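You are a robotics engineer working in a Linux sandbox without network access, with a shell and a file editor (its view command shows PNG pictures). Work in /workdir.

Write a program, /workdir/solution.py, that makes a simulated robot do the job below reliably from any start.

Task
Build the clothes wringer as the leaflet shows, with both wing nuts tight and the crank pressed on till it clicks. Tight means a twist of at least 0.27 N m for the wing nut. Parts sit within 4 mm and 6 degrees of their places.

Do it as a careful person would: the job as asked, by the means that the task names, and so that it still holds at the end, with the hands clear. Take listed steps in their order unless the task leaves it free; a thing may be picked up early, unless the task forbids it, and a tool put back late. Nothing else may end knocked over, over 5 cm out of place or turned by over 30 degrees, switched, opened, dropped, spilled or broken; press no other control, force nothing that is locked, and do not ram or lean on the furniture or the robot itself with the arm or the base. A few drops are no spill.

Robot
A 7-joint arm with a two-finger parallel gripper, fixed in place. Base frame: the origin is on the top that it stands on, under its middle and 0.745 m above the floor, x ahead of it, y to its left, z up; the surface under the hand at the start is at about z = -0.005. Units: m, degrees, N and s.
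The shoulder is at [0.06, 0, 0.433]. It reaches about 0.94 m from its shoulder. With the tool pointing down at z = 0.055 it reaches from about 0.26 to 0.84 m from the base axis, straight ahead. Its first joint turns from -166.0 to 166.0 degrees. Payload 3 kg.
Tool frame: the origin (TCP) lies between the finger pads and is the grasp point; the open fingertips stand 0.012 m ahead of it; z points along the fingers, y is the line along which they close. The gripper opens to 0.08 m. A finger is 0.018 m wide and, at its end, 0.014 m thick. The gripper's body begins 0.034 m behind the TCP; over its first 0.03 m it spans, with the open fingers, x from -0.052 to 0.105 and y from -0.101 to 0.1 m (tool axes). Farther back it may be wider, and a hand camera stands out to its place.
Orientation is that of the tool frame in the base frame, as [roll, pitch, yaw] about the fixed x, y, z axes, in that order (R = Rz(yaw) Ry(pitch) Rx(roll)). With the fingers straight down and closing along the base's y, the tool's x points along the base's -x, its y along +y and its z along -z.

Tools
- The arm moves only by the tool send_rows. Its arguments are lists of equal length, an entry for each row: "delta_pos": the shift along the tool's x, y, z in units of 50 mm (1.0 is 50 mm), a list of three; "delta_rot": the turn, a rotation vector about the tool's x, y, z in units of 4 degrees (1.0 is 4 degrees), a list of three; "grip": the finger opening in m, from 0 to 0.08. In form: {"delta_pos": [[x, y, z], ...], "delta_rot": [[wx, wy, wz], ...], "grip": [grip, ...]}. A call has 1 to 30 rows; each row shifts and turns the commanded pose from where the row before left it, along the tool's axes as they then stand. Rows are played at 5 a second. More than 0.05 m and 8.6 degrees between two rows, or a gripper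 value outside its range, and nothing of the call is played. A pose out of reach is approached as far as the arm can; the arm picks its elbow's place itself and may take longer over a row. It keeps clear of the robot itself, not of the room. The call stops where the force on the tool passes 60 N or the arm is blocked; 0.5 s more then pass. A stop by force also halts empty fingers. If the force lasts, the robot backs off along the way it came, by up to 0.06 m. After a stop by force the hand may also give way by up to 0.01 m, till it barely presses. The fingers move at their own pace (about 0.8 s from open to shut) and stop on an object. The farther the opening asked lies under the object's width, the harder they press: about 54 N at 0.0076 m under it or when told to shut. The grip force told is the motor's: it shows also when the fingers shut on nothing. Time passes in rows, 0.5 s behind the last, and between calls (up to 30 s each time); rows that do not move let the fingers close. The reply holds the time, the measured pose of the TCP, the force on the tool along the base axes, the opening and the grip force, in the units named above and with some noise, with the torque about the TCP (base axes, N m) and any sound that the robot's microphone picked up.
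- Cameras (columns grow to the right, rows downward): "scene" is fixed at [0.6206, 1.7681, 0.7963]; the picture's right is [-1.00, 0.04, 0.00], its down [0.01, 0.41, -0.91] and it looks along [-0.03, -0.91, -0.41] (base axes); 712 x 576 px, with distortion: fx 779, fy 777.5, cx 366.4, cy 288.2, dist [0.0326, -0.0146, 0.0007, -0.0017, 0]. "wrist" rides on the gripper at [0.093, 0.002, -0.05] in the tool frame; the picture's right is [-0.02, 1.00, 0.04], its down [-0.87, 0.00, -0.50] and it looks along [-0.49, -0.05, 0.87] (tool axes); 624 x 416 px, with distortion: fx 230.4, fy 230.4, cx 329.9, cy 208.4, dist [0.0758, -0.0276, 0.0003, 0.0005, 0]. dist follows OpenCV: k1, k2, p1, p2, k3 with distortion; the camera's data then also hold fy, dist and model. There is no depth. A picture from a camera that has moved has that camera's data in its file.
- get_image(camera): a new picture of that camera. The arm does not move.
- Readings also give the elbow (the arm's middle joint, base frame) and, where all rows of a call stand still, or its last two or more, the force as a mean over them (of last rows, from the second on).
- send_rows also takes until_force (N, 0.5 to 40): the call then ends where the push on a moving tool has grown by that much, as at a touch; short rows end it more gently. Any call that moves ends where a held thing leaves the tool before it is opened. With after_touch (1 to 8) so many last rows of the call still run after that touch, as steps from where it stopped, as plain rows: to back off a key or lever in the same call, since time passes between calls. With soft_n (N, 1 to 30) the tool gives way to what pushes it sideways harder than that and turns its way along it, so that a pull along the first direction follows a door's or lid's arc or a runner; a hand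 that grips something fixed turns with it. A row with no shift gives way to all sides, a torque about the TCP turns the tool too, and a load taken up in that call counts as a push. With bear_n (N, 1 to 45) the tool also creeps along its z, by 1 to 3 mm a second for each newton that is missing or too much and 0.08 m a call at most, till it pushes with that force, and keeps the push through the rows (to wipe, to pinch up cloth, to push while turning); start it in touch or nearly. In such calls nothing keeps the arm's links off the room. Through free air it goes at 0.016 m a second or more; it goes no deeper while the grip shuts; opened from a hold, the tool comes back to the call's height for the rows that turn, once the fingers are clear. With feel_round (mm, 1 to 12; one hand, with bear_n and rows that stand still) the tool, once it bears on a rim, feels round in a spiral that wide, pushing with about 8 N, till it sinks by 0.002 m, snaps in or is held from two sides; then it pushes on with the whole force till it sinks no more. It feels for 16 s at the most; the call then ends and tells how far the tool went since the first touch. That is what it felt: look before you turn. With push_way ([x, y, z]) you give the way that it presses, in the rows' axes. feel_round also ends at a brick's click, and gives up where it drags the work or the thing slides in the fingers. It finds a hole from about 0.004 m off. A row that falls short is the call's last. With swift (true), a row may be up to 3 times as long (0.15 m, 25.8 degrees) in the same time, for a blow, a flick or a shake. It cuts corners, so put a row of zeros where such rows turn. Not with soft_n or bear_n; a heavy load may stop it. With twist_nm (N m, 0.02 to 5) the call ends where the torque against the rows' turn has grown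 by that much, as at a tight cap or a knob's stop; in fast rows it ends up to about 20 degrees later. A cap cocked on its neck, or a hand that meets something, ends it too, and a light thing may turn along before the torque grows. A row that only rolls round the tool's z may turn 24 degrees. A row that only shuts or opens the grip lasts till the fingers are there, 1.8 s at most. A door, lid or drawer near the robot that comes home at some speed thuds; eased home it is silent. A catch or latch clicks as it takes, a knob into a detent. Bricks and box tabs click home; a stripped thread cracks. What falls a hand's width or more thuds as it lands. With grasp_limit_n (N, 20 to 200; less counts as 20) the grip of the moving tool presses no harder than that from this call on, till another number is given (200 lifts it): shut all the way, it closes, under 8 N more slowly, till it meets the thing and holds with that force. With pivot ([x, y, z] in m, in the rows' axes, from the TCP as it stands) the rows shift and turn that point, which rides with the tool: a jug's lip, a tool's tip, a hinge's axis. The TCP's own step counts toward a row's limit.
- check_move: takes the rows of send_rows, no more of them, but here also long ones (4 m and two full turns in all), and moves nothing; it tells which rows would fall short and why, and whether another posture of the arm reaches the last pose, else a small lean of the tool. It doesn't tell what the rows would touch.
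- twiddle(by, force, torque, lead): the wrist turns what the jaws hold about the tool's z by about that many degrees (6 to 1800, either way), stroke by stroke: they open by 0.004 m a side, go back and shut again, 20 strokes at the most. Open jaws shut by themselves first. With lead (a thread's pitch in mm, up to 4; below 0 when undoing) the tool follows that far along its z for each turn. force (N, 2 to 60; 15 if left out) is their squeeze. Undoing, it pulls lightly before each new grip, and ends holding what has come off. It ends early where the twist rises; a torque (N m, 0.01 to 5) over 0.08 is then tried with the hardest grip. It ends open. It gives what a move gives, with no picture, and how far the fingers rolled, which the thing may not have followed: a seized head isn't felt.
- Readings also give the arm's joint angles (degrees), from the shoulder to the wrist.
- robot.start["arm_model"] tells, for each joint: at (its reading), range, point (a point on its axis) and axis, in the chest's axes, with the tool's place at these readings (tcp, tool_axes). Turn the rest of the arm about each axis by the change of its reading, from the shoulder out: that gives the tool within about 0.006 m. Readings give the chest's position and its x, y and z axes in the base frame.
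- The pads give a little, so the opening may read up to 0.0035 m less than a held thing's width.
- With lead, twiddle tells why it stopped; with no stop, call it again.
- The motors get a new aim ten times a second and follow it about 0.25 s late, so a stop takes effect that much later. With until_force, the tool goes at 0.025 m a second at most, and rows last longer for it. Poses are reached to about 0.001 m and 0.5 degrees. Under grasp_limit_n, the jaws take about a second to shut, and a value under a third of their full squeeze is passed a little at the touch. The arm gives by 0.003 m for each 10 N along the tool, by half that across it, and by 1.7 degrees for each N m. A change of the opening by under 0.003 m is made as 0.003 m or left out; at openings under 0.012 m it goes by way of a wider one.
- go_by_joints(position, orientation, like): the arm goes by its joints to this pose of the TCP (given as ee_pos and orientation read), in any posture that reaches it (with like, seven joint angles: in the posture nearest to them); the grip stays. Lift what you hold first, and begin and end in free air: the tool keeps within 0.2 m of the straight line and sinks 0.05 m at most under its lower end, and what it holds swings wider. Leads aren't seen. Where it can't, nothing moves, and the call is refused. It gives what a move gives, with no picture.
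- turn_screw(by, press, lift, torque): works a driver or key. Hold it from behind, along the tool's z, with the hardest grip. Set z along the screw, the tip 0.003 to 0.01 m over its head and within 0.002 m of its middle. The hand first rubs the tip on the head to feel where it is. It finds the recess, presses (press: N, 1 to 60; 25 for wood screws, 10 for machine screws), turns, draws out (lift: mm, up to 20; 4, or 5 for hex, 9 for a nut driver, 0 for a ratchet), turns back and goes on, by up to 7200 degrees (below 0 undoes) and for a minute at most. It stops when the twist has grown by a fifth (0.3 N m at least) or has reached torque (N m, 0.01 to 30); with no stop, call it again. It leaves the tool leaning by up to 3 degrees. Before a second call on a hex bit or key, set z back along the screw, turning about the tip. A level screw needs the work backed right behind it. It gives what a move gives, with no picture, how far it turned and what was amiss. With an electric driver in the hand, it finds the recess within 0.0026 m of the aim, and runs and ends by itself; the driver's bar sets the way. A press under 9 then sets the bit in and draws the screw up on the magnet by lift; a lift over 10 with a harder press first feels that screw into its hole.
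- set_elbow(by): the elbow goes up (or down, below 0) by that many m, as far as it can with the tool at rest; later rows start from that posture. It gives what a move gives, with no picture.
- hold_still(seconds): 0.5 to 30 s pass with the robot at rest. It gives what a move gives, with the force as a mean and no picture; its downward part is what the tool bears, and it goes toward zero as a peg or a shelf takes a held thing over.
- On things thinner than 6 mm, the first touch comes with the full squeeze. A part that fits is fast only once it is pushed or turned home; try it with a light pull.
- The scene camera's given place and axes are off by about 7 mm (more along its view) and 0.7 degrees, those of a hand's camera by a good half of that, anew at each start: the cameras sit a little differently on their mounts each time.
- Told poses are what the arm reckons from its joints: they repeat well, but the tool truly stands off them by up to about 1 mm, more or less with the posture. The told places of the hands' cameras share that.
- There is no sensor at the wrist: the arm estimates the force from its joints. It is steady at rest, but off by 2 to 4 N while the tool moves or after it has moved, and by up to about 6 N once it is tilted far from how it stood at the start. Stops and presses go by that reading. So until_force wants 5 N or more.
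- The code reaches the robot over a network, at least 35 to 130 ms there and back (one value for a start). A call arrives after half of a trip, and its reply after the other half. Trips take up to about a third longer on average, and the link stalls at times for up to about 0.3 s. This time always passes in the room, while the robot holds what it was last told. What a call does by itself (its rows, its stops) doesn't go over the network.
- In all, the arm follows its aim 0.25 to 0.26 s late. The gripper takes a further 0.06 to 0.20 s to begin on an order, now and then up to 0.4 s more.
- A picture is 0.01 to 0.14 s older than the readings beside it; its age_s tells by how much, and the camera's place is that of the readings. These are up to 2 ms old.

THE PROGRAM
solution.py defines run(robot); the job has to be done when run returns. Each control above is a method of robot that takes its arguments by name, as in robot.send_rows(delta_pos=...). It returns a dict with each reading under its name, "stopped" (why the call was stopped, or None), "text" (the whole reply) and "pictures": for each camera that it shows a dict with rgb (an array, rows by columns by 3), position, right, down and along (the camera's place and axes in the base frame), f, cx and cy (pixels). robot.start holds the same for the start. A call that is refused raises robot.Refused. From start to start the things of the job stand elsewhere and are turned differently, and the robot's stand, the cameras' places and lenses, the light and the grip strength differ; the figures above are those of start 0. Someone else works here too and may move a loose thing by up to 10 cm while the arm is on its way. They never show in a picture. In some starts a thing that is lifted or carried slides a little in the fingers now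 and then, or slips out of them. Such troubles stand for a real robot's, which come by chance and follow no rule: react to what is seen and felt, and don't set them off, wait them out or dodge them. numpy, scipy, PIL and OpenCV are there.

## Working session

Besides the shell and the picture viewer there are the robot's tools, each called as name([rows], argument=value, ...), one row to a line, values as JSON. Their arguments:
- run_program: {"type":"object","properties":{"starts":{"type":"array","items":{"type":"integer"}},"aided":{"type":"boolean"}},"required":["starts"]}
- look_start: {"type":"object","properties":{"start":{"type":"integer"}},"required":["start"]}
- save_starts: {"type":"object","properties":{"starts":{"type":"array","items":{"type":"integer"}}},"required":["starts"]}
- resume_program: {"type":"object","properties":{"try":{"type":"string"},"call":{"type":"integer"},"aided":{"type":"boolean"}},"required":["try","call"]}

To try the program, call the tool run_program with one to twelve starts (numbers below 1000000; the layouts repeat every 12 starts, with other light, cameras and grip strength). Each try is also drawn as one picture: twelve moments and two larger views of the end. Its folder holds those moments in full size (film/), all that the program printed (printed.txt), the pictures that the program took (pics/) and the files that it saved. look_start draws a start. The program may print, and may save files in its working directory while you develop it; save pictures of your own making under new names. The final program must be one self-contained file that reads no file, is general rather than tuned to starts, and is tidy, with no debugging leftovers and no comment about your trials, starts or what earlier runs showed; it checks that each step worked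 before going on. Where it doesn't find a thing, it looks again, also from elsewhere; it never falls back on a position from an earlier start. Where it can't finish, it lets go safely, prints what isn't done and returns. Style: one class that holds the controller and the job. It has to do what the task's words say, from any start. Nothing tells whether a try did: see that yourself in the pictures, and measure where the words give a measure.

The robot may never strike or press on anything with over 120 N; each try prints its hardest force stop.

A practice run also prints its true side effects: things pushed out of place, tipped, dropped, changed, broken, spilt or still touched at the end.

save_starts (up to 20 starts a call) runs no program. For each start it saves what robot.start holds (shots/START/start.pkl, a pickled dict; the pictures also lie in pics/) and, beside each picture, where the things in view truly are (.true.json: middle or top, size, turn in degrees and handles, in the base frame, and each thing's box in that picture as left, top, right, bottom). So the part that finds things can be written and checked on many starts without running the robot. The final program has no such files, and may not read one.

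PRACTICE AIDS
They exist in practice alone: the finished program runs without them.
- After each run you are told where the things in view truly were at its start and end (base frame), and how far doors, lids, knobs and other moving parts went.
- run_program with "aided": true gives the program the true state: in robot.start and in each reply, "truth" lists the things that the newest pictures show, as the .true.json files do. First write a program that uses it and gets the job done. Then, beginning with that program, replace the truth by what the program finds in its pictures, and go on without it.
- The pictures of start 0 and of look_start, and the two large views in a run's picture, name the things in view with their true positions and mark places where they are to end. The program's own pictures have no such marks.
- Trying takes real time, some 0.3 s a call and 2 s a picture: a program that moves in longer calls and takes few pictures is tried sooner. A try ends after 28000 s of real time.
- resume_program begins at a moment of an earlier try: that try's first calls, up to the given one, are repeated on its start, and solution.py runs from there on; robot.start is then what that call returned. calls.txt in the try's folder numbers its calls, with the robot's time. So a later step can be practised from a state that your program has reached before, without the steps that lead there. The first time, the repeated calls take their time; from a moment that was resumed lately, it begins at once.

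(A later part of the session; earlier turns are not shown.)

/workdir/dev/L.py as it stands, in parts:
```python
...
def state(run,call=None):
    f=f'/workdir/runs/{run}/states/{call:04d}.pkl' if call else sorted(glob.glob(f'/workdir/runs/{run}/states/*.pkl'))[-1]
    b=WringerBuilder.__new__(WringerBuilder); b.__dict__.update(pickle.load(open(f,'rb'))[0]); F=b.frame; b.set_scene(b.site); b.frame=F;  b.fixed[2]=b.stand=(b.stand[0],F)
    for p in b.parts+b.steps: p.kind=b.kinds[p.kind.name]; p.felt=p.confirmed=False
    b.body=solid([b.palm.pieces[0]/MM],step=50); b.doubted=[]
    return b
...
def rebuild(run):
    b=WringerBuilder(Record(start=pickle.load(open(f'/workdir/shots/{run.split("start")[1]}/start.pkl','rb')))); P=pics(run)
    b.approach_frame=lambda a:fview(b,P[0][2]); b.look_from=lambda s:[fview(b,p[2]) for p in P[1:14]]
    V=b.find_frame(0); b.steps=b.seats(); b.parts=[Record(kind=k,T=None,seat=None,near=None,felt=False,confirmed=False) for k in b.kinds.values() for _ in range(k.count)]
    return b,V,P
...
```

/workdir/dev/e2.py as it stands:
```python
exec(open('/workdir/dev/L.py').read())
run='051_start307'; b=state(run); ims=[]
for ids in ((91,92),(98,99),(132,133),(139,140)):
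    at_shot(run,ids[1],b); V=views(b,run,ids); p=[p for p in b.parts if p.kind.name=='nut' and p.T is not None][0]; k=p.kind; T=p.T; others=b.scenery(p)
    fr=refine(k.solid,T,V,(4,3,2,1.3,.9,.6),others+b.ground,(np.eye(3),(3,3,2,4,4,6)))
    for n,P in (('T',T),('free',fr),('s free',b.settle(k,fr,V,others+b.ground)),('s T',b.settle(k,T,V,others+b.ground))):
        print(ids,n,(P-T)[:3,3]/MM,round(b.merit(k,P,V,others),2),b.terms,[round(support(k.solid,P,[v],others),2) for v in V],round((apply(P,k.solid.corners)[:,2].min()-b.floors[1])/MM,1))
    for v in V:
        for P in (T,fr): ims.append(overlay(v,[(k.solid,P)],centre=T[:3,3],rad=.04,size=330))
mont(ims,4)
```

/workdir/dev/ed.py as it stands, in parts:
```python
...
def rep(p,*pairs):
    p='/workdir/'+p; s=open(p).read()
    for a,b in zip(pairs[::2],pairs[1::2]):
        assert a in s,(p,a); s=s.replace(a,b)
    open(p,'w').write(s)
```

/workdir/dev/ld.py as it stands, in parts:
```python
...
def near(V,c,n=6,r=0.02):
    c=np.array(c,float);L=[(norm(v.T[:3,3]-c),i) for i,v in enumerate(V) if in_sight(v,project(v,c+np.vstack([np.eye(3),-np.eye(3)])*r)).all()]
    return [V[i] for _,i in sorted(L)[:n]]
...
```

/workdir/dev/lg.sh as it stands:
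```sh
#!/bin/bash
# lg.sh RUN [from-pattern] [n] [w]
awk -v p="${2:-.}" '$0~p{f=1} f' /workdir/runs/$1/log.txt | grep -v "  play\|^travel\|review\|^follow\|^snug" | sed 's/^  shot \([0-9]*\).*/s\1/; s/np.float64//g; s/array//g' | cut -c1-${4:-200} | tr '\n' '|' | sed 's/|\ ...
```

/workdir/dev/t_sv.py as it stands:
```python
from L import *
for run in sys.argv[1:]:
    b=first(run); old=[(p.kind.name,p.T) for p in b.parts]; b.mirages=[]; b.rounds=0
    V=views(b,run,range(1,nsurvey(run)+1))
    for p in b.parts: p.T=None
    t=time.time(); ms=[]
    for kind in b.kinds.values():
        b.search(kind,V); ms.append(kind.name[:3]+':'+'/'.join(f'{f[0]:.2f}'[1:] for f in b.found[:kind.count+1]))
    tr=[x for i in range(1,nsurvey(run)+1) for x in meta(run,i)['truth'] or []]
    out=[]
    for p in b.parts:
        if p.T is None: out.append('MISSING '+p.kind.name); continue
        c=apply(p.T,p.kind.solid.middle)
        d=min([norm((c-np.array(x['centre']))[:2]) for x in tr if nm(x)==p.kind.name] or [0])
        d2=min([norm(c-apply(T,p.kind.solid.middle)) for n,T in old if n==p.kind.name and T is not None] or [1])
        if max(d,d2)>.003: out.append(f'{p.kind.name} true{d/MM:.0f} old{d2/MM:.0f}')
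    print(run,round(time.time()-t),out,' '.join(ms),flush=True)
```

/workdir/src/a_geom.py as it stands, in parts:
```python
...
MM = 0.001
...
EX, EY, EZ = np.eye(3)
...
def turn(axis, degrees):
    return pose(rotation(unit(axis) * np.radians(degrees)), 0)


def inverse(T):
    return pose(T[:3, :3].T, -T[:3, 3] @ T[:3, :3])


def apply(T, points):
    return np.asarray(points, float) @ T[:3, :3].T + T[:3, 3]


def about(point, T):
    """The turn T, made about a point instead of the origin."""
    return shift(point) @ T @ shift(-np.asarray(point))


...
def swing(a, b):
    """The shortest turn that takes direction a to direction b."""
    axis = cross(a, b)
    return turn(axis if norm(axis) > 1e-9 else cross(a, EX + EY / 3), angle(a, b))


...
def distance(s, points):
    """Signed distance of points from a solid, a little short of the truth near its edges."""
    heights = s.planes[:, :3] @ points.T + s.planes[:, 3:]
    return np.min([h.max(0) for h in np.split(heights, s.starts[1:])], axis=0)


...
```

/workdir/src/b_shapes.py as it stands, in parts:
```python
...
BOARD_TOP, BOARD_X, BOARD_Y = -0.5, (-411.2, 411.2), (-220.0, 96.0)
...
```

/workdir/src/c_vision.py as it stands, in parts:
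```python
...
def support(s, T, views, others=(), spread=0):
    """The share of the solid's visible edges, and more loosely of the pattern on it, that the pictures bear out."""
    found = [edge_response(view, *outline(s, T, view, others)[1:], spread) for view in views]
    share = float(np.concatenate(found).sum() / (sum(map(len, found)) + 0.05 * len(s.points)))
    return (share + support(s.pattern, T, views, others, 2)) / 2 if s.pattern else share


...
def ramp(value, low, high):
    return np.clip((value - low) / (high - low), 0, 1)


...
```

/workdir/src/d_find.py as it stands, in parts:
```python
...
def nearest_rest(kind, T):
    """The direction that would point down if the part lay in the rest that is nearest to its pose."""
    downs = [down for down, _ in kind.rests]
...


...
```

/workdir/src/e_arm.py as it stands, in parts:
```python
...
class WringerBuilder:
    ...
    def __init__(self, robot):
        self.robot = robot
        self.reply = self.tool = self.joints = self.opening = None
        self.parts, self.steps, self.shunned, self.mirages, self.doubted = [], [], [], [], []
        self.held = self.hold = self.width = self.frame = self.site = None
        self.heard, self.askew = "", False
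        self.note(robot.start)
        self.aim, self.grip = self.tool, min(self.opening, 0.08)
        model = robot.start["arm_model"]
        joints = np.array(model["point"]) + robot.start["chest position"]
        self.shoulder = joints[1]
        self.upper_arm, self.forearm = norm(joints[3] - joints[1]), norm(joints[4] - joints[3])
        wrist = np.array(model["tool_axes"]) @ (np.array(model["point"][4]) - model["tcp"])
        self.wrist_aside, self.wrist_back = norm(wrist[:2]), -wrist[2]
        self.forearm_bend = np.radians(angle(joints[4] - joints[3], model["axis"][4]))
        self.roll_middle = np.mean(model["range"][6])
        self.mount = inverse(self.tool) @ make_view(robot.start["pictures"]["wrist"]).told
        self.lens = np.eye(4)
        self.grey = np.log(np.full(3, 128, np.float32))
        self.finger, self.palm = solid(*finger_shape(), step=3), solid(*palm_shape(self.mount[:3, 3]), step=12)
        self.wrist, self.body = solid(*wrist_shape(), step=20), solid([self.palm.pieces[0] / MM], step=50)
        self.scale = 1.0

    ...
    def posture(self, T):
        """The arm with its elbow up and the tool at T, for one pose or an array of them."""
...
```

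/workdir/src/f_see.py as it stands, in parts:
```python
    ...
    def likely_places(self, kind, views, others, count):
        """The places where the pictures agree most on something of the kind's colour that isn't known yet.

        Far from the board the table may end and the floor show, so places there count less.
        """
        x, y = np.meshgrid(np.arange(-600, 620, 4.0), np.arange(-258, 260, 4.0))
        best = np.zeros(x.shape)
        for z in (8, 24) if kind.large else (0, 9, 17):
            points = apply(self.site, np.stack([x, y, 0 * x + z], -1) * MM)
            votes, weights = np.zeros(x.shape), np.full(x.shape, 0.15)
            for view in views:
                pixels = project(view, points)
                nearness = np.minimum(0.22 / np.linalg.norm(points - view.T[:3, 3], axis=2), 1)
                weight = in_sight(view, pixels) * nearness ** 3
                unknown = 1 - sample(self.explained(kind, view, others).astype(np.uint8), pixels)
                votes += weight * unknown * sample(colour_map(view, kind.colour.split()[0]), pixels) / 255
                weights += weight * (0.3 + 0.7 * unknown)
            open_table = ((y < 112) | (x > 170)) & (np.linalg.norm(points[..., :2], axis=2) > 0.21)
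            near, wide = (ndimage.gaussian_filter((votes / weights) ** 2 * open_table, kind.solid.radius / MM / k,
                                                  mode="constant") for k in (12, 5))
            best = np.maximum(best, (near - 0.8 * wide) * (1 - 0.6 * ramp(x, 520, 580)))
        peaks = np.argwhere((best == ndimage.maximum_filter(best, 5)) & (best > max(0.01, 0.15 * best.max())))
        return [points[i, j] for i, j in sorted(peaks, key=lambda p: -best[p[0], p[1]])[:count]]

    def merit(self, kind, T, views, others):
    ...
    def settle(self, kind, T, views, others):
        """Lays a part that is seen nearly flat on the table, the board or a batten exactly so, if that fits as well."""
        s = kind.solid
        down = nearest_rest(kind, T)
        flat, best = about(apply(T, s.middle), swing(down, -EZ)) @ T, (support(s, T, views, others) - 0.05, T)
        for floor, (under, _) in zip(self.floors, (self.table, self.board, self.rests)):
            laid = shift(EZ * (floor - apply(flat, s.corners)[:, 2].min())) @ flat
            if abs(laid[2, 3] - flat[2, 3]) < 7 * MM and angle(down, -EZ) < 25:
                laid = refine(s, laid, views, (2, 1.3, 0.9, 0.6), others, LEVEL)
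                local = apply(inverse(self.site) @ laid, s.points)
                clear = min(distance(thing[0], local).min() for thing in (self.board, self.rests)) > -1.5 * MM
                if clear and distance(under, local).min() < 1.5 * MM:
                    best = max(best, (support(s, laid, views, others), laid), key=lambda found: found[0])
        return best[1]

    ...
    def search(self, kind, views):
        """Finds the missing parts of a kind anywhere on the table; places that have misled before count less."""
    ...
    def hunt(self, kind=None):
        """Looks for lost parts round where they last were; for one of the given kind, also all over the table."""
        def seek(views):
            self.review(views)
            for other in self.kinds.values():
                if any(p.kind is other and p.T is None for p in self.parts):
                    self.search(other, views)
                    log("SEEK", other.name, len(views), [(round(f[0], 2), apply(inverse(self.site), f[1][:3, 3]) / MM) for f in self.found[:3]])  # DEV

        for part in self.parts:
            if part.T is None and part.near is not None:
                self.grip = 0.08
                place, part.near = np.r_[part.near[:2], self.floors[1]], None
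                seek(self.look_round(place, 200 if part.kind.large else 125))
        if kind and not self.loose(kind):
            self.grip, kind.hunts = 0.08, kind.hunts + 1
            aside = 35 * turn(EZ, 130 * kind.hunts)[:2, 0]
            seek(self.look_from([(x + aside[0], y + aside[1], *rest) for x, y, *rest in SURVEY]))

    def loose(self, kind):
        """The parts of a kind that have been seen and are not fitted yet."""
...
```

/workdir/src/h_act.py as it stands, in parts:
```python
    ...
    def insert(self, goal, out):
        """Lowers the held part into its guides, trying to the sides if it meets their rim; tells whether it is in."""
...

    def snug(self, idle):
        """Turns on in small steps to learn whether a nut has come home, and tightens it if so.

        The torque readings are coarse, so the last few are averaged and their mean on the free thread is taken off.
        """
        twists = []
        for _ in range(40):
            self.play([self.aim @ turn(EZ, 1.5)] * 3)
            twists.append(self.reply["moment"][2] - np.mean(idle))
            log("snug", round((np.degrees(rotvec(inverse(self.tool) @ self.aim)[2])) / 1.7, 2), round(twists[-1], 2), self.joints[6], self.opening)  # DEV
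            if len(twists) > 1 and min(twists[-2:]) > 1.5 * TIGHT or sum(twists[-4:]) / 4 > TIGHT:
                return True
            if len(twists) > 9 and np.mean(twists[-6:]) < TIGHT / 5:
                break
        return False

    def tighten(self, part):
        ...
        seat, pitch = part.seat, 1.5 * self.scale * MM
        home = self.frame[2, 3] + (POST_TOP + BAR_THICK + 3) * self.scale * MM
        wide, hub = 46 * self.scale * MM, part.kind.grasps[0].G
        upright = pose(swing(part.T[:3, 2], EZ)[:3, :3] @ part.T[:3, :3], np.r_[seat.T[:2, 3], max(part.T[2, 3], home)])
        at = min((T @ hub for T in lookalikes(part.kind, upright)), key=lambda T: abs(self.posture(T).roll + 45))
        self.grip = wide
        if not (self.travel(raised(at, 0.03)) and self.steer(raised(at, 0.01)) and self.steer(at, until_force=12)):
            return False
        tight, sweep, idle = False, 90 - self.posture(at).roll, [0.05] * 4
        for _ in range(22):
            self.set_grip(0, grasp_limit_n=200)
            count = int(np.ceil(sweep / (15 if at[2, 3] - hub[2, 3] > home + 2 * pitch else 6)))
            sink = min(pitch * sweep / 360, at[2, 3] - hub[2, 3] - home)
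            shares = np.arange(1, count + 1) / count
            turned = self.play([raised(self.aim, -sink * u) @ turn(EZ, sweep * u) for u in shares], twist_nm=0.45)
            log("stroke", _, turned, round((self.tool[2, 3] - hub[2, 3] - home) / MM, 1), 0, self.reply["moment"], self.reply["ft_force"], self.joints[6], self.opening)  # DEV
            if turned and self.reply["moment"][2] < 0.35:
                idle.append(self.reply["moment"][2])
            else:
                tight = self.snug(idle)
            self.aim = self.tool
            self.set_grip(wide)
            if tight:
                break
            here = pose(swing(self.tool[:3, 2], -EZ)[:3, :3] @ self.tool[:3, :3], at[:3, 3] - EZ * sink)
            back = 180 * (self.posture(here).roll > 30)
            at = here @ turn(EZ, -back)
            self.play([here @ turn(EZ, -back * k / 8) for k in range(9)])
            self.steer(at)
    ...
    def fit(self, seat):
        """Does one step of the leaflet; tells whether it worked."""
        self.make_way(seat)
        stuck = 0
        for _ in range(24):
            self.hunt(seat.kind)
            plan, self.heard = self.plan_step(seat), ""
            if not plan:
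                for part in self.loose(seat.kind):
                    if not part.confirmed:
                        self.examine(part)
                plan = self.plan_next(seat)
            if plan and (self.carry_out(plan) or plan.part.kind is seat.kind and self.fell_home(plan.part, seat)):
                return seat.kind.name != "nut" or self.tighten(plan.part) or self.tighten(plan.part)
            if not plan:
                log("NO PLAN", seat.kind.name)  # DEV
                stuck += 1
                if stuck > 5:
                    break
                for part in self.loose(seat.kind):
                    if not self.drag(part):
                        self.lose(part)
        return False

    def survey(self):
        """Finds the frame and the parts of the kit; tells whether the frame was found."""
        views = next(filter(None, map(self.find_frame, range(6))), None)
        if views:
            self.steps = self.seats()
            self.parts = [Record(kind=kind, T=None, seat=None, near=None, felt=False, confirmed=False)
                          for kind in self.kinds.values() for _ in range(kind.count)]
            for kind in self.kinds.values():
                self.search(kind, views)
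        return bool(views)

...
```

View /workdir/v/a.png

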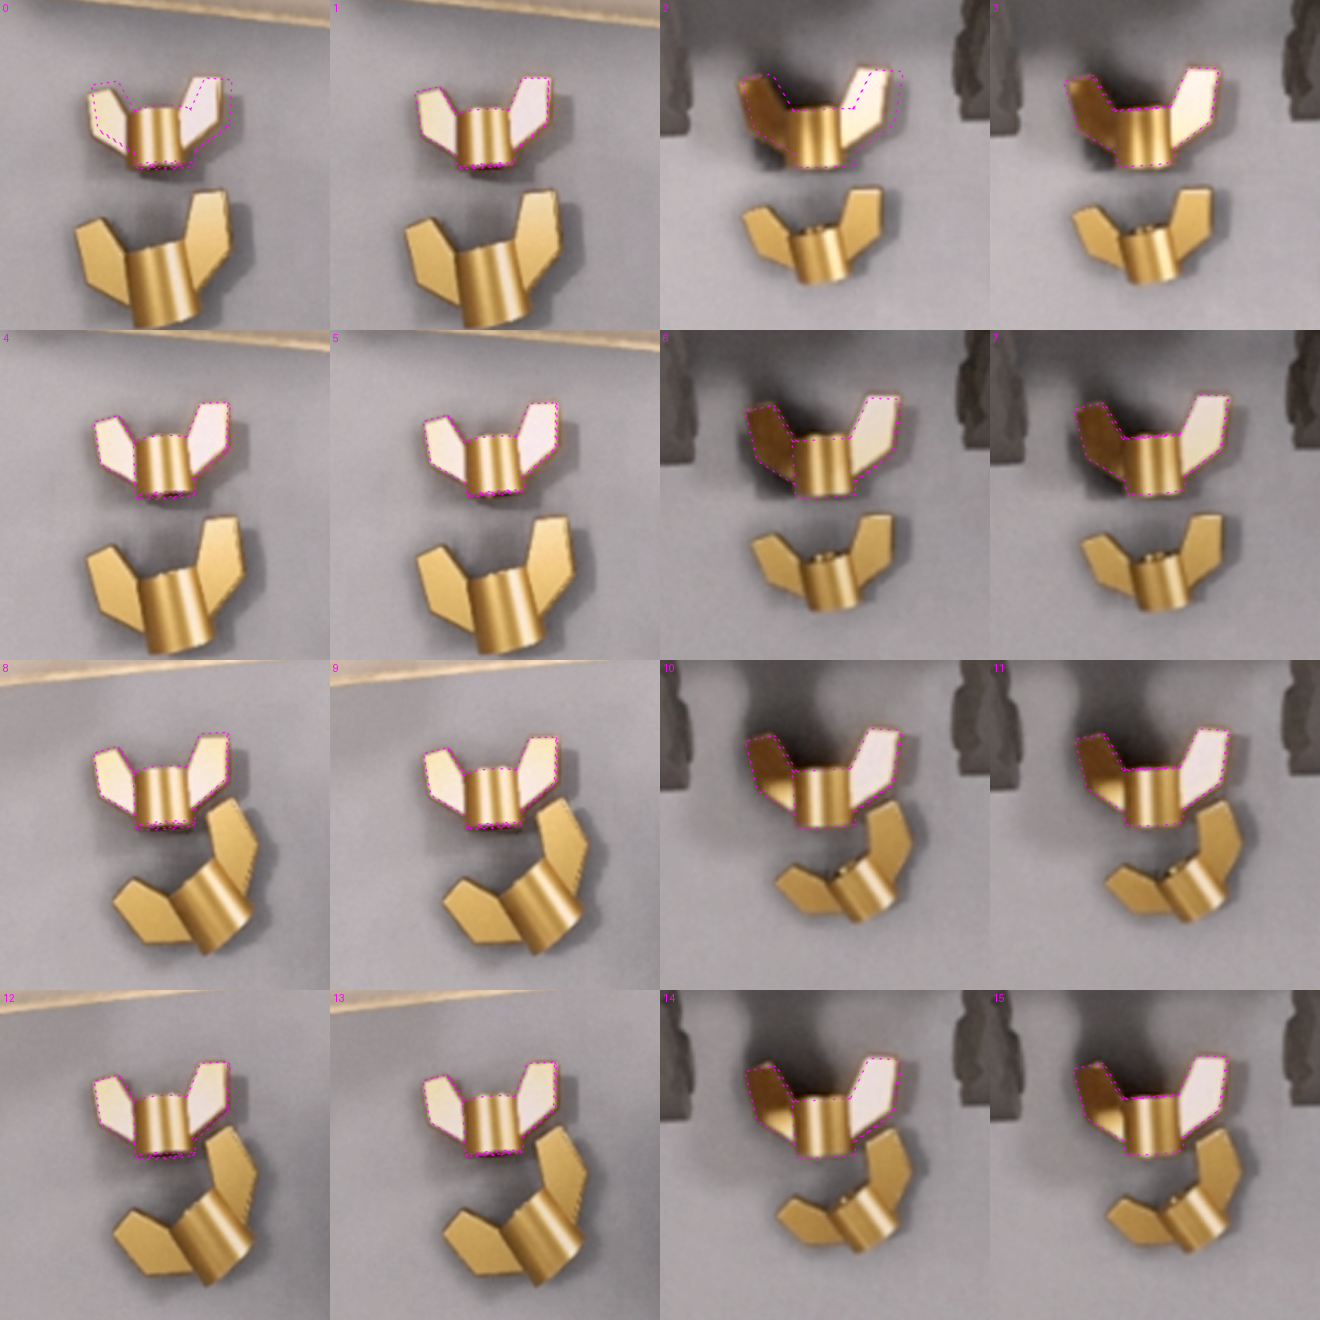

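```bash
cd /workdir && cat dev/ed.py; grep -n "def ramp" -A4 src/*.py; python - <<'E'
import glob,re,numpy as np
D=[]
for f in sorted(glob.glob('runs/0[345]*_start*/log.txt')):
    nuts=[[]]
    for l in open(f):
        if l.startswith('stroke'):
            p=l.split()
            if p[2]=='True': nuts[-1].append((float(p[3]),float(re.search(r'\[(.*?)\]',l).group(1).split(',')[2])))
        elif l.startswith('TIGHT'): nuts.append([])
    N=[np.array(n) for n in nuts if len(n)>6]
    if len(N)==2: D.append([N[0][:-1,1].mean(),N[1][:-1,1].mean(),N[0][:5,1].mean(),N[0][5:-1,1].mean(),N[0][:-1,1].std(),N[1][:-1,1].std(),len(N[0]),len(N[1])])
D=np.array(D); print(len(D),'bias sd',D[:,0].std().round(3),'between nuts',(D[:,0]-D[:,1]).std().round(3),'early/late',(D[:,2]-D[:,3]).std().round(3),'noise',D[:,4:6].mean().round(3),D[:,4:6].max().round(3),'strokes',D[:,6:].min(),D[:,6:].max(),'mean',D[:,:2].mean())
E
grep -h "^inspect" runs/049*/log.txt runs/051*/log.txt | sed 's/.*inspect \([a-z]*\).*moved \[\([^]]*\)\].*/\1 \2/' | awk '$4<-2.5{n[$1]++} END{for(k in n)print k,n[k]; print NR}'
```

```text
def sub(p,a,b,new):
    p='/workdir/'+p; s=open(p).read(); i=s.index(a); j=s.index(b,i) if b else len(s); open(p,'w').write(s[:i]+new+s[j:])
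def rep(p,*pairs):
    p='/workdir/'+p; s=open(p).read()
    for a,b in zip(pairs[::2],pairs[1::2]):
        assert a in s,(p,a); s=s.replace(a,b)
    open(p,'w').write(s)
src/c_vision.py:214:def ramp(value, low, high):
src/c_vision.py-215-    return np.clip((value - low) / (high - low), 0, 1)
src/c_vision.py-216-
src/c_vision.py-217-
src/c_vision.py-218-def colour_map(view, colour):
52 bias sd 0.092 between nuts 0.037 early/late 0.039 noise 0.067 0.122 strokes 10.0 14.0 mean 0.0010347595780288064
block 1
nut 11
crank 1
spring 1
712
```

```bash
cd /workdir && python - <<'E'
import sys; sys.path.insert(0,'dev')
from ed import *
rep('src/e_arm.py','''        self.heard, self.askew = "", False
''','''        self.heard, self.askew, self.idle_twists = "", False, [0.05]
''')
rep('src/h_act.py','def snug(self, idle):','def snug(self):','np.mean(idle))','np.mean(self.idle_twists))',
'tight, sweep, idle = False, 90 - self.posture(at).roll, [0.05] * 4','tight, sweep = False, 90 - self.posture(at).roll',
'''            count = int(np.ceil(sweep / (15 if at[2, 3] - hub[2, 3] > home + 2 * pitch else 6)))
            sink = min(pitch * sweep / 360, at[2, 3] - hub[2, 3] - home)
''','''            left = at[2, 3] - hub[2, 3] - home
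            count, sink = int(np.ceil(sweep / (15 if left > 2 * pitch else 6))), min(pitch * sweep / 360, left)
''',
'''            if turned and self.reply["moment"][2] < 0.35:
                idle.append(self.reply["moment"][2])
            else:
                tight = self.snug(idle)
''','''            if turned and (left > 2 * pitch or self.reply["moment"][2] < np.mean(self.idle_twists) + 0.3):
                self.idle_twists.append(self.reply["moment"][2])
            else:
                tight = self.snug()
''','for _ in range(24):','for _ in range(32):',
'Record(kind=kind, T=None, seat=None, near=None, felt=False, confirmed=False)','Record(kind=kind, T=None, seat=None, near=None, felt=False, confirmed=False, sought=False)')
rep('src/f_see.py','''        Far from the board the table may end and the floor show, so places there count less.
''','''        Beyond the board the table may end and the floor show, so the best places on the board are always among them.
''','''        peaks = np.argwhere((best == ndimage.maximum_filter(best, 5)) & (best > max(0.01, 0.15 * best.max())))
        return [points[i, j] for i, j in sorted(peaks, key=lambda p: -best[p[0], p[1]])[:count]]
''','''        on_board, chosen = (np.abs(x) < BOARD_X[1]) & (y > BOARD_Y[0]) & (y < BOARD_Y[1]), set()
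        peaks = best * (best == ndimage.maximum_filter(best, 5))
        for scores in (peaks, peaks * on_board):
            cells = map(tuple, np.argwhere(scores > max(0.01, 0.15 * scores.max())))
            chosen.update(sorted(cells, key=lambda cell: -best[cell])[:count])
        return [points[cell] for cell in sorted(chosen)]
''','''        """Lays a part that is seen nearly flat on the table, the board or a batten exactly so, if that fits as well."""
        s = kind.solid
        down = nearest_rest(kind, T)
        flat, best = about(apply(T, s.middle), swing(down, -EZ)) @ T, (support(s, T, views, others) - 0.05, T)
''','''        """Lays a part that is seen nearly flat on the table, the board or a batten exactly so, if that fits as well.

        It may fit a good deal worse if the part would otherwise be sunk into what it lies on.
        """
        def height(P, *things):
            return min(distance(thing[0], apply(inverse(self.site) @ P, s.points)).min() for thing in things)

        s, down = kind.solid, nearest_rest(kind, T)
        sunk = ramp(height(T, self.table, self.board), -1.5 * MM, -4 * MM)
        best = support(s, T, views, others) - 0.05 - 0.15 * sunk, T
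        flat = about(apply(T, s.middle), swing(down, -EZ)) @ T
''','for floor, (under, _) in zip','for floor, under in zip','''                local = apply(inverse(self.site) @ laid, s.points)
                clear = min(distance(thing[0], local).min() for thing in (self.board, self.rests)) > -1.5 * MM
                if clear and distance(under, local).min() < 1.5 * MM:
''','''                if height(laid, self.board, self.rests) > -1.5 * MM and height(laid, under) < 1.5 * MM:
''','''        """Looks for lost parts round where they last were; for one of the given kind, also all over the table."""
''','''        """Looks for lost parts round where they last were.

        Given the kind that is needed next, it also looks all over the table: while none of that kind is known, and
        once for any other missing part, which the hand might otherwise run into.
        """
''','''                place, part.near = np.r_[part.near[:2], self.floors[1]], None
''','''                place, part.near, part.sought = np.r_[part.near[:2], self.floors[1]], None, False
''','''        if kind and not self.loose(kind):
            self.grip, kind.hunts = 0.08, kind.hunts + 1
            aside = 35 * turn(EZ, 130 * kind.hunts)[:2, 0]
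''','''        missing = [part for part in self.parts if kind and part.T is None
                   and (not part.sought or part.kind is kind and not self.loose(kind))]
        for part in missing:
            part.sought = True
        for name in {part.kind.name for part in missing}:
            self.kinds[name].hunts += 1
        if missing:
            self.grip = 0.08
            aside = 35 * turn(EZ, 130 * sum(other.hunts for other in self.kinds.values()))[:2, 0]
''')
E
sed -i 's/p.felt=p.confirmed=False/p.felt=p.confirmed=p.sought=False/; s/felt=False,confirmed=False/felt=False,confirmed=False,sought=False/' dev/L.py; python dev/e2.py | grep "s free"; ls -d runs/*/shots | awk -F/ '{print $2}' | cut -c1-3 | uniq -c | tail -30 | tr '\n' ' '; df -h . | tail -1
```

```text
(91, 92) s free [ 0.24  2.77 -0.1 ] 0.54 (0.46, 0.32, 0.0) [0.43, 0.44] -0.0
(98, 99) s free [ 0.57 -0.04 -0.01] 0.58 (0.5, 0.34, 0.0) [0.46, 0.49] -0.0
(132, 133) s free [ 0.22  0.05 -0.13] 0.59 (0.53, 0.3, 0.04) [0.49, 0.51] -0.0
(139, 140) s free [ 0.44 -0.14  0.  ] 0.58 (0.52, 0.29, 0.05) [0.5, 0.48] -0.0
      1 011       1 012       1 013       1 014       1 016       1 017       1 018       4 019       4 022       4 023      10 024      12 025      12 030      12 031       1 033       1 034       1 035       1 036       1 037       1 038       1 039       1 040       1 041      12 042       1 043      12 044      12 047      12 048      12 049      12 051 /dev/vda        252G   22G   60G  27% /
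```

```bash
cd /workdir/dev && (OMP_NUM_THREADS=1 OPENBLAS_NUM_THREADS=1 python t_sv.py 051_start307 049_start85 > /tmp/sv_a.txt 2>&1 & OMP_NUM_THREADS=1 OPENBLAS_NUM_THREADS=1 python t_sv.py 051_start309 051_start301 > /tmp/sv_b.txt 2>&1; wait); cat /tmp/sv_a.txt /tmp/sv_b.txt; cd ..; grep -l "missing \['" runs/0[345]*/log.txt | xargs grep "missing \['" | cut -c6-
```

```text
051_start307 63 ['nut true0 old102'] pan:.91/.88 top:.85 bar:.77/.43 dri:.75 she:.94 for:.82/.80 gui:.91/.79/.45 cra:.77/.35 nut:.66/.49 blo:.64/.63/.32 was:.82/.76/.43 spr:.70/.67/.44
049_start85 63 ['bar true1 old1000'] pan:.91 top:.87 bar:.79/.48 dri:.75 she:.90 for:.80/.79/.37 gui:.00/.86/.36 cra:.66 nut:.81/.79 blo:.66/.60/.39 was:.80/.76/.73 spr:.72/.69/.43
051_start309 76 ['shelf true1 old1000'] pan:.90/.84 top:.87 bar:.71 dri:.76 she:.91 for:.85/.84/.34 gui:.96/.84/.39 cra:.72 nut:.76/.69 blo:.68/.67/.37 was:.74/.73/.72 spr:.71/.71/.45
051_start301 68 [] pan:.89 top:.85 bar:.77/.50 dri:.77 she:.91 for:.85/.85 gui:.99/.86/.38 cra:.67 nut:.78/.78 blo:.71/.62/.35 was:.79/.73/.73 spr:.75/.74/.46
030_start28/log.txt:missing ['washer']
049_start85/log.txt:missing ['bar']
051_start307/log.txt:missing ['nut']
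051_start309/log.txt:missing ['shelf']
```

```bash
cd /workdir/dev && R=$(ls -d ../runs/{030,031,042,044,047,048,051}_start* | xargs -n1 basename); echo $R | wc -w; export OMP_NUM_THREADS=1 OPENBLAS_NUM_THREADS=1; echo $R | xargs -n 6 -P 2 python t_sv.py > /tmp/sv_all.txt 2>&1; wc -l /tmp/sv_all.txt; grep -v " \[\] " /tmp/sv_all.txt | cut -c1-300
```

```text
84
Still running in the background as job /tmp/bash_jobs.1000/e9c2d2f33320 (pid 19256).
```

```bash
cd /workdir && bash dev/lg.sh 051_start309 "CHECK 0 " 30 150 | sed '/CHECK 1 /q'; echo; bash dev/lg.sh 051_start309 "CHECK 15 " 24 150 | sed '/CHECK 16 /q'; echo; bash dev/lg.sh 051_start306 "CHECK 13 " 30 150 | sed '/^stroke/q'
```

```text
== CHECK 0 call 28 real 448 cpu 83 sim 44.1
plan pan moves 1 cost 6.0 at [ -51.9 -196.7   -2.3] up [ 0. -0.  1.] l8 h180 > l8 h180 drop 0 w55 G[17.3  0.  21.8] |s15|s16
inspect pan 0.85 (0.69, 0.87, 0.21) moved [-0.9 -0.8  1.8] 0.2 TRUE[ 0.1 -0.6  0.4] tilt 0
took pan width 54.8 53.9 [ 0.3 -0.4 -0.3] 26.1
ASKEW pan 0.004 0.0539
REPLAN False False False
DROPPED pan 0.0 0.004|s17|s18|s19|s20
SEEK pan 4 [((0.89), ([ -51.7, -195. ,   -0.6]))]
SEEK shelf 4 [((0.92), ([ 159.4, -171.3,    7.7]))]
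plan pan moves 1 cost 5.9 at [ -51.7 -195.    -0.6] up [ 0. -0.  1.] l8 h180 > l8 h180 drop 0 w55 G[17.3  0.  21.8] |s21|s22
inspect pan 0.82 (0.66, 0.87, 0.24) moved [0.1 0.3 0.1] 0.5 TRUE[ 0.1 -0.4  0.5] tilt 0
took pan width 54.8 53.9 [0.5 0.5 0.2] 26.8|s23
hold pan 11.3 [-1.5 -0.   4.2] [ 0.2 -4.2 -0. ] [0.25, 0.67] TRUE[ 0.3 -0.1  4.6] tilt 5 TRUE[ 0.1 -0.1  0.2] tilt 5
SLID
REPLAN True True True
NO WAY OUT|s24
hold pan 4.7 [-0.8  0.   1.7] [ 0.  -1.7  0. ] [0.57, 0.7] TRUE[-0.  -0.2  2.1] tilt 2 TRUE[-0.1 -0.3  0.3] tilt 2
SLID
REPLAN True True True|s25
hold pan 0.2 [ 0.1 -0.   0. ] [ 0.  -0.1  0. ] [0.69, 0.7] TRUE[-0.5 -0.5 -0.3] tilt 0 TRUE[-0.4 -0.5 -0.3] tilt 0
left 0.1 of 5.6 [0. 0. 0.] TRUE[ 0.2 -1.4 -0.4] tilt 0|s26
hold pan 0.2 [ 0.1 -0.  -0. ] [ 0.   0.1 -0. ] [0.68, 0.67] TRUE[ 0.  -1.  -0.1] tilt 0 TRUE[ 0.1 -1.  -0. ] tilt 0|s27
seen pan 1 [0.68, 0.68, 0.68] [-0.9 -0.4  0.2] 0.7 merit 0.47 seat TRUE[ 0.8 -0.2 -0.5] tilt 0
== CHECK 1 call 79 real 602 cpu 90 sim 187.5

== CHECK 15 call 619 real 2454 cpu 125 sim 1190.5
plan guide moves 1 cost 6.6 at [216.3  23.5   0. ] up [-0. -0.  1.] l16 h305 > l16 h270 drop 2 w21 G[ 0.8  0.  17.2] |s98|s99
inspect guide 0.9 (0.71, 0.74, 0.0) moved [ 0.7  0.7 -0.2] 0.0 TRUE[ 0.3 -1.   0.7] tilt 0
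took guide width 21.4 20.9 [-0.5 -0.1  0.2] 55.2
SOUND 630 ['heard: thud']
DROPPED guide 0.0 0.0209|s100|s101|s102|s103
SEEK guide 4 [((0.85), ([146.5, -13.5,  -0.2]))]
plan guide moves 1 cost 6.7 at [ 319.7 -254.7   -9.6] up [-0. -0.  1.] l16 h43 > l16 h270 drop 2 w21 G[ 0.8  0.  17.2] |s104|s105
inspect guide 0.88 (0.66, 0.87, 0.0) moved [-0.6 -0.6  0.1] 0.0 TRUE[ 0.8 -0.3  1. ] tilt 0
took guide width 21.4 21.1 [-0.1 -0.7  0.3] 55.2
SOUND 649 ['heard: thud']
DROPPED guide 0.0 0.0211|s106|s107|s108|s109
SEEK guide 4 [((0.88), ([ 320.6, -219.1,    0.2]))]
plan guide moves 1 cost 6.5 at [ 320.6 -219.1    0.2] up [ 0. -0.  1.] l16 h264 > l16 h270 drop 2 w21 G[ 0.8  0.  17.2] |s110|s111
inspect guide 0.88 (0.67, 0.8, 0.0) moved [ 0.3  0.5 -0. ] 0.0 TRUE[ 0.6 -0.   0.7] tilt 180
took guide width 21.4 19.8 [-0.3 -0.5  0.2] 55.3|s112
hold guide 0.5 [-0.2  0.  -0.4] [0.  0.2 0. ] [0.53, 0.59, 0.59] TRUE[0.1 0.3 0.3] tilt 179 TRUE[ 0.1 -0.   0.7] tilt 179
left -0.5 of 17.5 [0. 0. 0.] TRUE[ 0.8 -0.1 -0.1] tilt 180|s113|s114|s115|s116
seen guide 1 [0.41, 0.41, 0.41] [ 0.1 -0.2  0.5] 0.1 merit 0.28 seat TRUE[ 0.6 -0.3  0.4] tilt 180
== CHECK 16 call 682 real 2580 cpu 136 sim 1313.8

== CHECK 13 call 449 real 1769 cpu 121 sim 848.8
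plan nut moves 1 cost 7.8 at [342.6 103.9   3.7] up [ 0.2 -0.9 -0.4] l20 h93 > l26 h66 drop 4 w29 G[ 1.3 -7.8  9.7] PINCH|s94|s95
inspect nut 0.72 (0.53, 0.75, 0.0) moved [-0.3 -0.5 -6.3] 23.3 
plan nut moves 1 cost 3.4 at [342.5 104.5  -2.6] up [ 0.3 -0.9 -0. ] l20 h273 > l20 h239 drop 0 w32 G[ 6.6 -5.2 10.8] PINCH|s96|s97
inspect nut 0.8 (0.57, 0.91, 0.01) moved [ 0.4  0.7 -0. ] 0.9 
SHORT ["out of reach, approached as far as the arm can: row 6 (row 6: the arm would meet the robot's body; short by 0.003 m and 0.0 degrees)"]
TAKE FAILED|s98|s99
EXAMINE nut 2
inspect nut 0.64 (0.45, 0.76, 0.0) moved [-0.  -0.6  0. ] 0.6 
plan nut moves 1 cost 7.7 at [342.3 104.3  -2.6] up [ 0.3 -0.9  0. ] l38 h273 > l38 h284 drop 0 w30 G[ 5.4 -6.5 11. ] PINCH|s100|s101
inspect nut 0.8 (0.57, 0.89, 0.0) moved [0.  0.8 0. ] 1.0 
took nut width 30.4 12.5 [-2.3  1.1  1.1] 32.8
plan nut moves 3 cost 28.6 at [259.9 -90.3   7.1] up [ 0.3 -0.9  0. ] l20 h232 > l20 h352 drop 0 w38 G[ 2.5 -8.3 20.7] |s102|s103
inspect nut 0.15 (0.1, 0.45, 0.26) moved [-1.3 -0.2  0. ] 1.4 
wider 0.81
plan nut moves 2 cost 19.6 at [262.9 -83.6   7.1] up [ 0.3 -0.9 -0. ] l45 h13 > l28 h18 drop 0 w38 G[ 2.6 -8.6 20.8] |s104|s105
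inspect nut 0.9 (0.67, 0.93, 0.0) moved [-0.4  0.2  0.1] 0.8 
took nut width 37.8 37.0 [ 0.5  0.9 -0.3] 32.8|s106
hold nut 0.3 [0.1 0.2 0.2] [-0.1 -0.3  0.1] [0.57, 0.61]  
plan nut moves 1 cost 5.2 at [   0.  -184.5   -0.5] up [0. 0. 1.] l0 h273 > l0 h360 drop 0 w15 G[ 0.   0.  14.2] |s107|s108
inspect nut 0.79 (0.63, 0.66, 0.0) moved [ 0.5 -0.1  0.1] 1.1 
took nut width 15.3 14.9 [ 0.4  0.1 -0.1] 32.7|s109
hold nut 0.2 [-0.1 -0.1 -0.1] [-0.1 -0.1 -0.1] [0.51, 0.51]  
left 0.0 of 7.4 [0. 0. 0.] |s110
seen nut 1 [0.52, 0.52, 0.52] [0.  0.4 0.4] 1.3 merit 0.16 seat 
stroke 0 True 6.0 0 [0.26, 0.0, 0.17] [-1.7, -1.0, 4.0] 13.6 0.0149
```

```bash
sleep 570; wc -l /tmp/sv_all.txt
```

```text
60 /tmp/sv_all.txt
```

```bash
for i in $(seq 55); do [ -f /tmp/bash_jobs.1000/e9c2d2f33320/rc ] && break; sleep 10; done; wc -l /tmp/sv_all.txt; grep -v " \[\] " /tmp/sv_all.txt | cut -c1-300
```

```text
84 /tmp/sv_all.txt
030_start25 53 ['bar true0 old20'] pan:.93 top:.88/.37 bar:.84/.84 dri:.78 she:.88 for:.89/.83/.33 gui:.99/.86 cra:.71 nut:.78/.76 blo:.66/.62/.39 was:.78/.72/.44 spr:.76/.75/.33
030_start28 64 ['washer true1 old82'] pan:.95/.92 top:.86/.43 bar:.92 dri:.80 she:.94/.94 for:.84/.84 gui:.00/.89/.34 cra:.72/.30 nut:.78/.71 blo:.68/.67/.36 was:.87/.80/.79 spr:.75/.72/.32
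030_start35 61 ['MISSING crank'] pan:.91/.88 top:.88/.42 bar:.89/.85 dri:.82 she:.96 for:.84/.79 gui:.03/.01/.40 cra:.32 nut:.76/.75 blo:.73/.61/.30 was:.85/.83/.35 spr:.77/.73/.40
031_start46 67 ['bar true1 old16'] pan:.94/.94 top:.88/.30 bar:.84/.34 dri:.80/.54 she:.94/.37 for:.82/.80/.42 gui:.98/.97/.35 cra:.71 nut:.74/.67 blo:.61/.60/.51 was:.85/.81/.36 spr:.70/.67/.45
042_start58 59 ['bar true1 old16'] pan:.93/.90 top:.87 bar:.82/.33 dri:.73/.50 she:.94 for:.85/.82 gui:.97/.96/.40 cra:.76 nut:.74/.74 blo:.65/.62/.42 was:.75/.75/.67 spr:.70/.67/.42
044_start70 64 ['bar true2 old17'] pan:.89/.89 top:.87 bar:.82/.40 dri:.79/.51 she:.97 for:.84/.82 gui:.96/.95/.38 cra:.75 nut:.75/.68 blo:.67/.66/.43 was:.83/.76/.32 spr:.81/.77/.36
047_start84 65 ['bar true1 old20'] pan:.91/.91 top:.86/.38 bar:.80/.80 dri:.79/.47 she:.91 for:.86/.81 gui:.95/.83/.38 cra:.63/.38 nut:.79/.75 blo:.73/.65/.32 was:.78/.77/.40 spr:.72/.69/.48
047_start85 59 ['bar true1 old20'] pan:.91 top:.87 bar:.78/.38 dri:.75 she:.92/.33 for:.80/.80/.31 gui:.00/.85/.37 cra:.67/.33 nut:.81/.80 blo:.67/.58/.38 was:.80/.76 spr:.72/.70/.36
047_start91 64 ['pan true3 old4'] pan:.92/.91 top:.87 bar:.82/.36 dri:.77 she:.02 for:.87/.81 gui:.98/.87 cra:.74 nut:.71/.54 blo:.66/.63 was:.92/.88/.37 spr:.77/.75/.42
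048_start202 66 ['bar true1 old15'] pan:.94 top:.90 bar:.84/.50 dri:.78 she:.98/.33 for:.87/.86 gui:.03/.01/.43 cra:.75 nut:.79/.74/.33 blo:.67/.65/.39 was:.87/.87/.83 spr:.75/.75/.37
048_start205 55 ['bar true0 old20'] pan:.92/.92 top:.84/.37 bar:.81/.43 dri:.76 she:.95 for:.82/.82/.36 gui:.02/.85/.33 cra:.61 nut:.76/.76 blo:.66/.58/.44 was:.80/.75/.30 spr:.69/.67/.32
051_start307 57 ['nut true0 old102'] pan:.91/.88 top:.85 bar:.77/.43 dri:.75 she:.94 for:.82/.80 gui:.91/.79/.45 cra:.77/.35 nut:.66/.49 blo:.64/.63/.32 was:.82/.76/.43 spr:.70/.67/.44
051_start309 65 ['shelf true1 old1000'] pan:.90/.84 top:.87 bar:.71 dri:.76 she:.91 for:.85/.84/.34 gui:.96/.84/.39 cra:.72 nut:.76/.69 blo:.68/.67/.37 was:.74/.73/.72 spr:.71/.71/.45
051_start311 62 ['MISSING crank'] pan:.89/.87 top:.88 bar:.87/.45 dri:.80 she:.00/.37 for:.83/.80 gui:.98/.97/.36 cra:.30 nut:.75/.72 blo:.73/.61 was:.89/.84/.83 spr:.72/.65/.48
```

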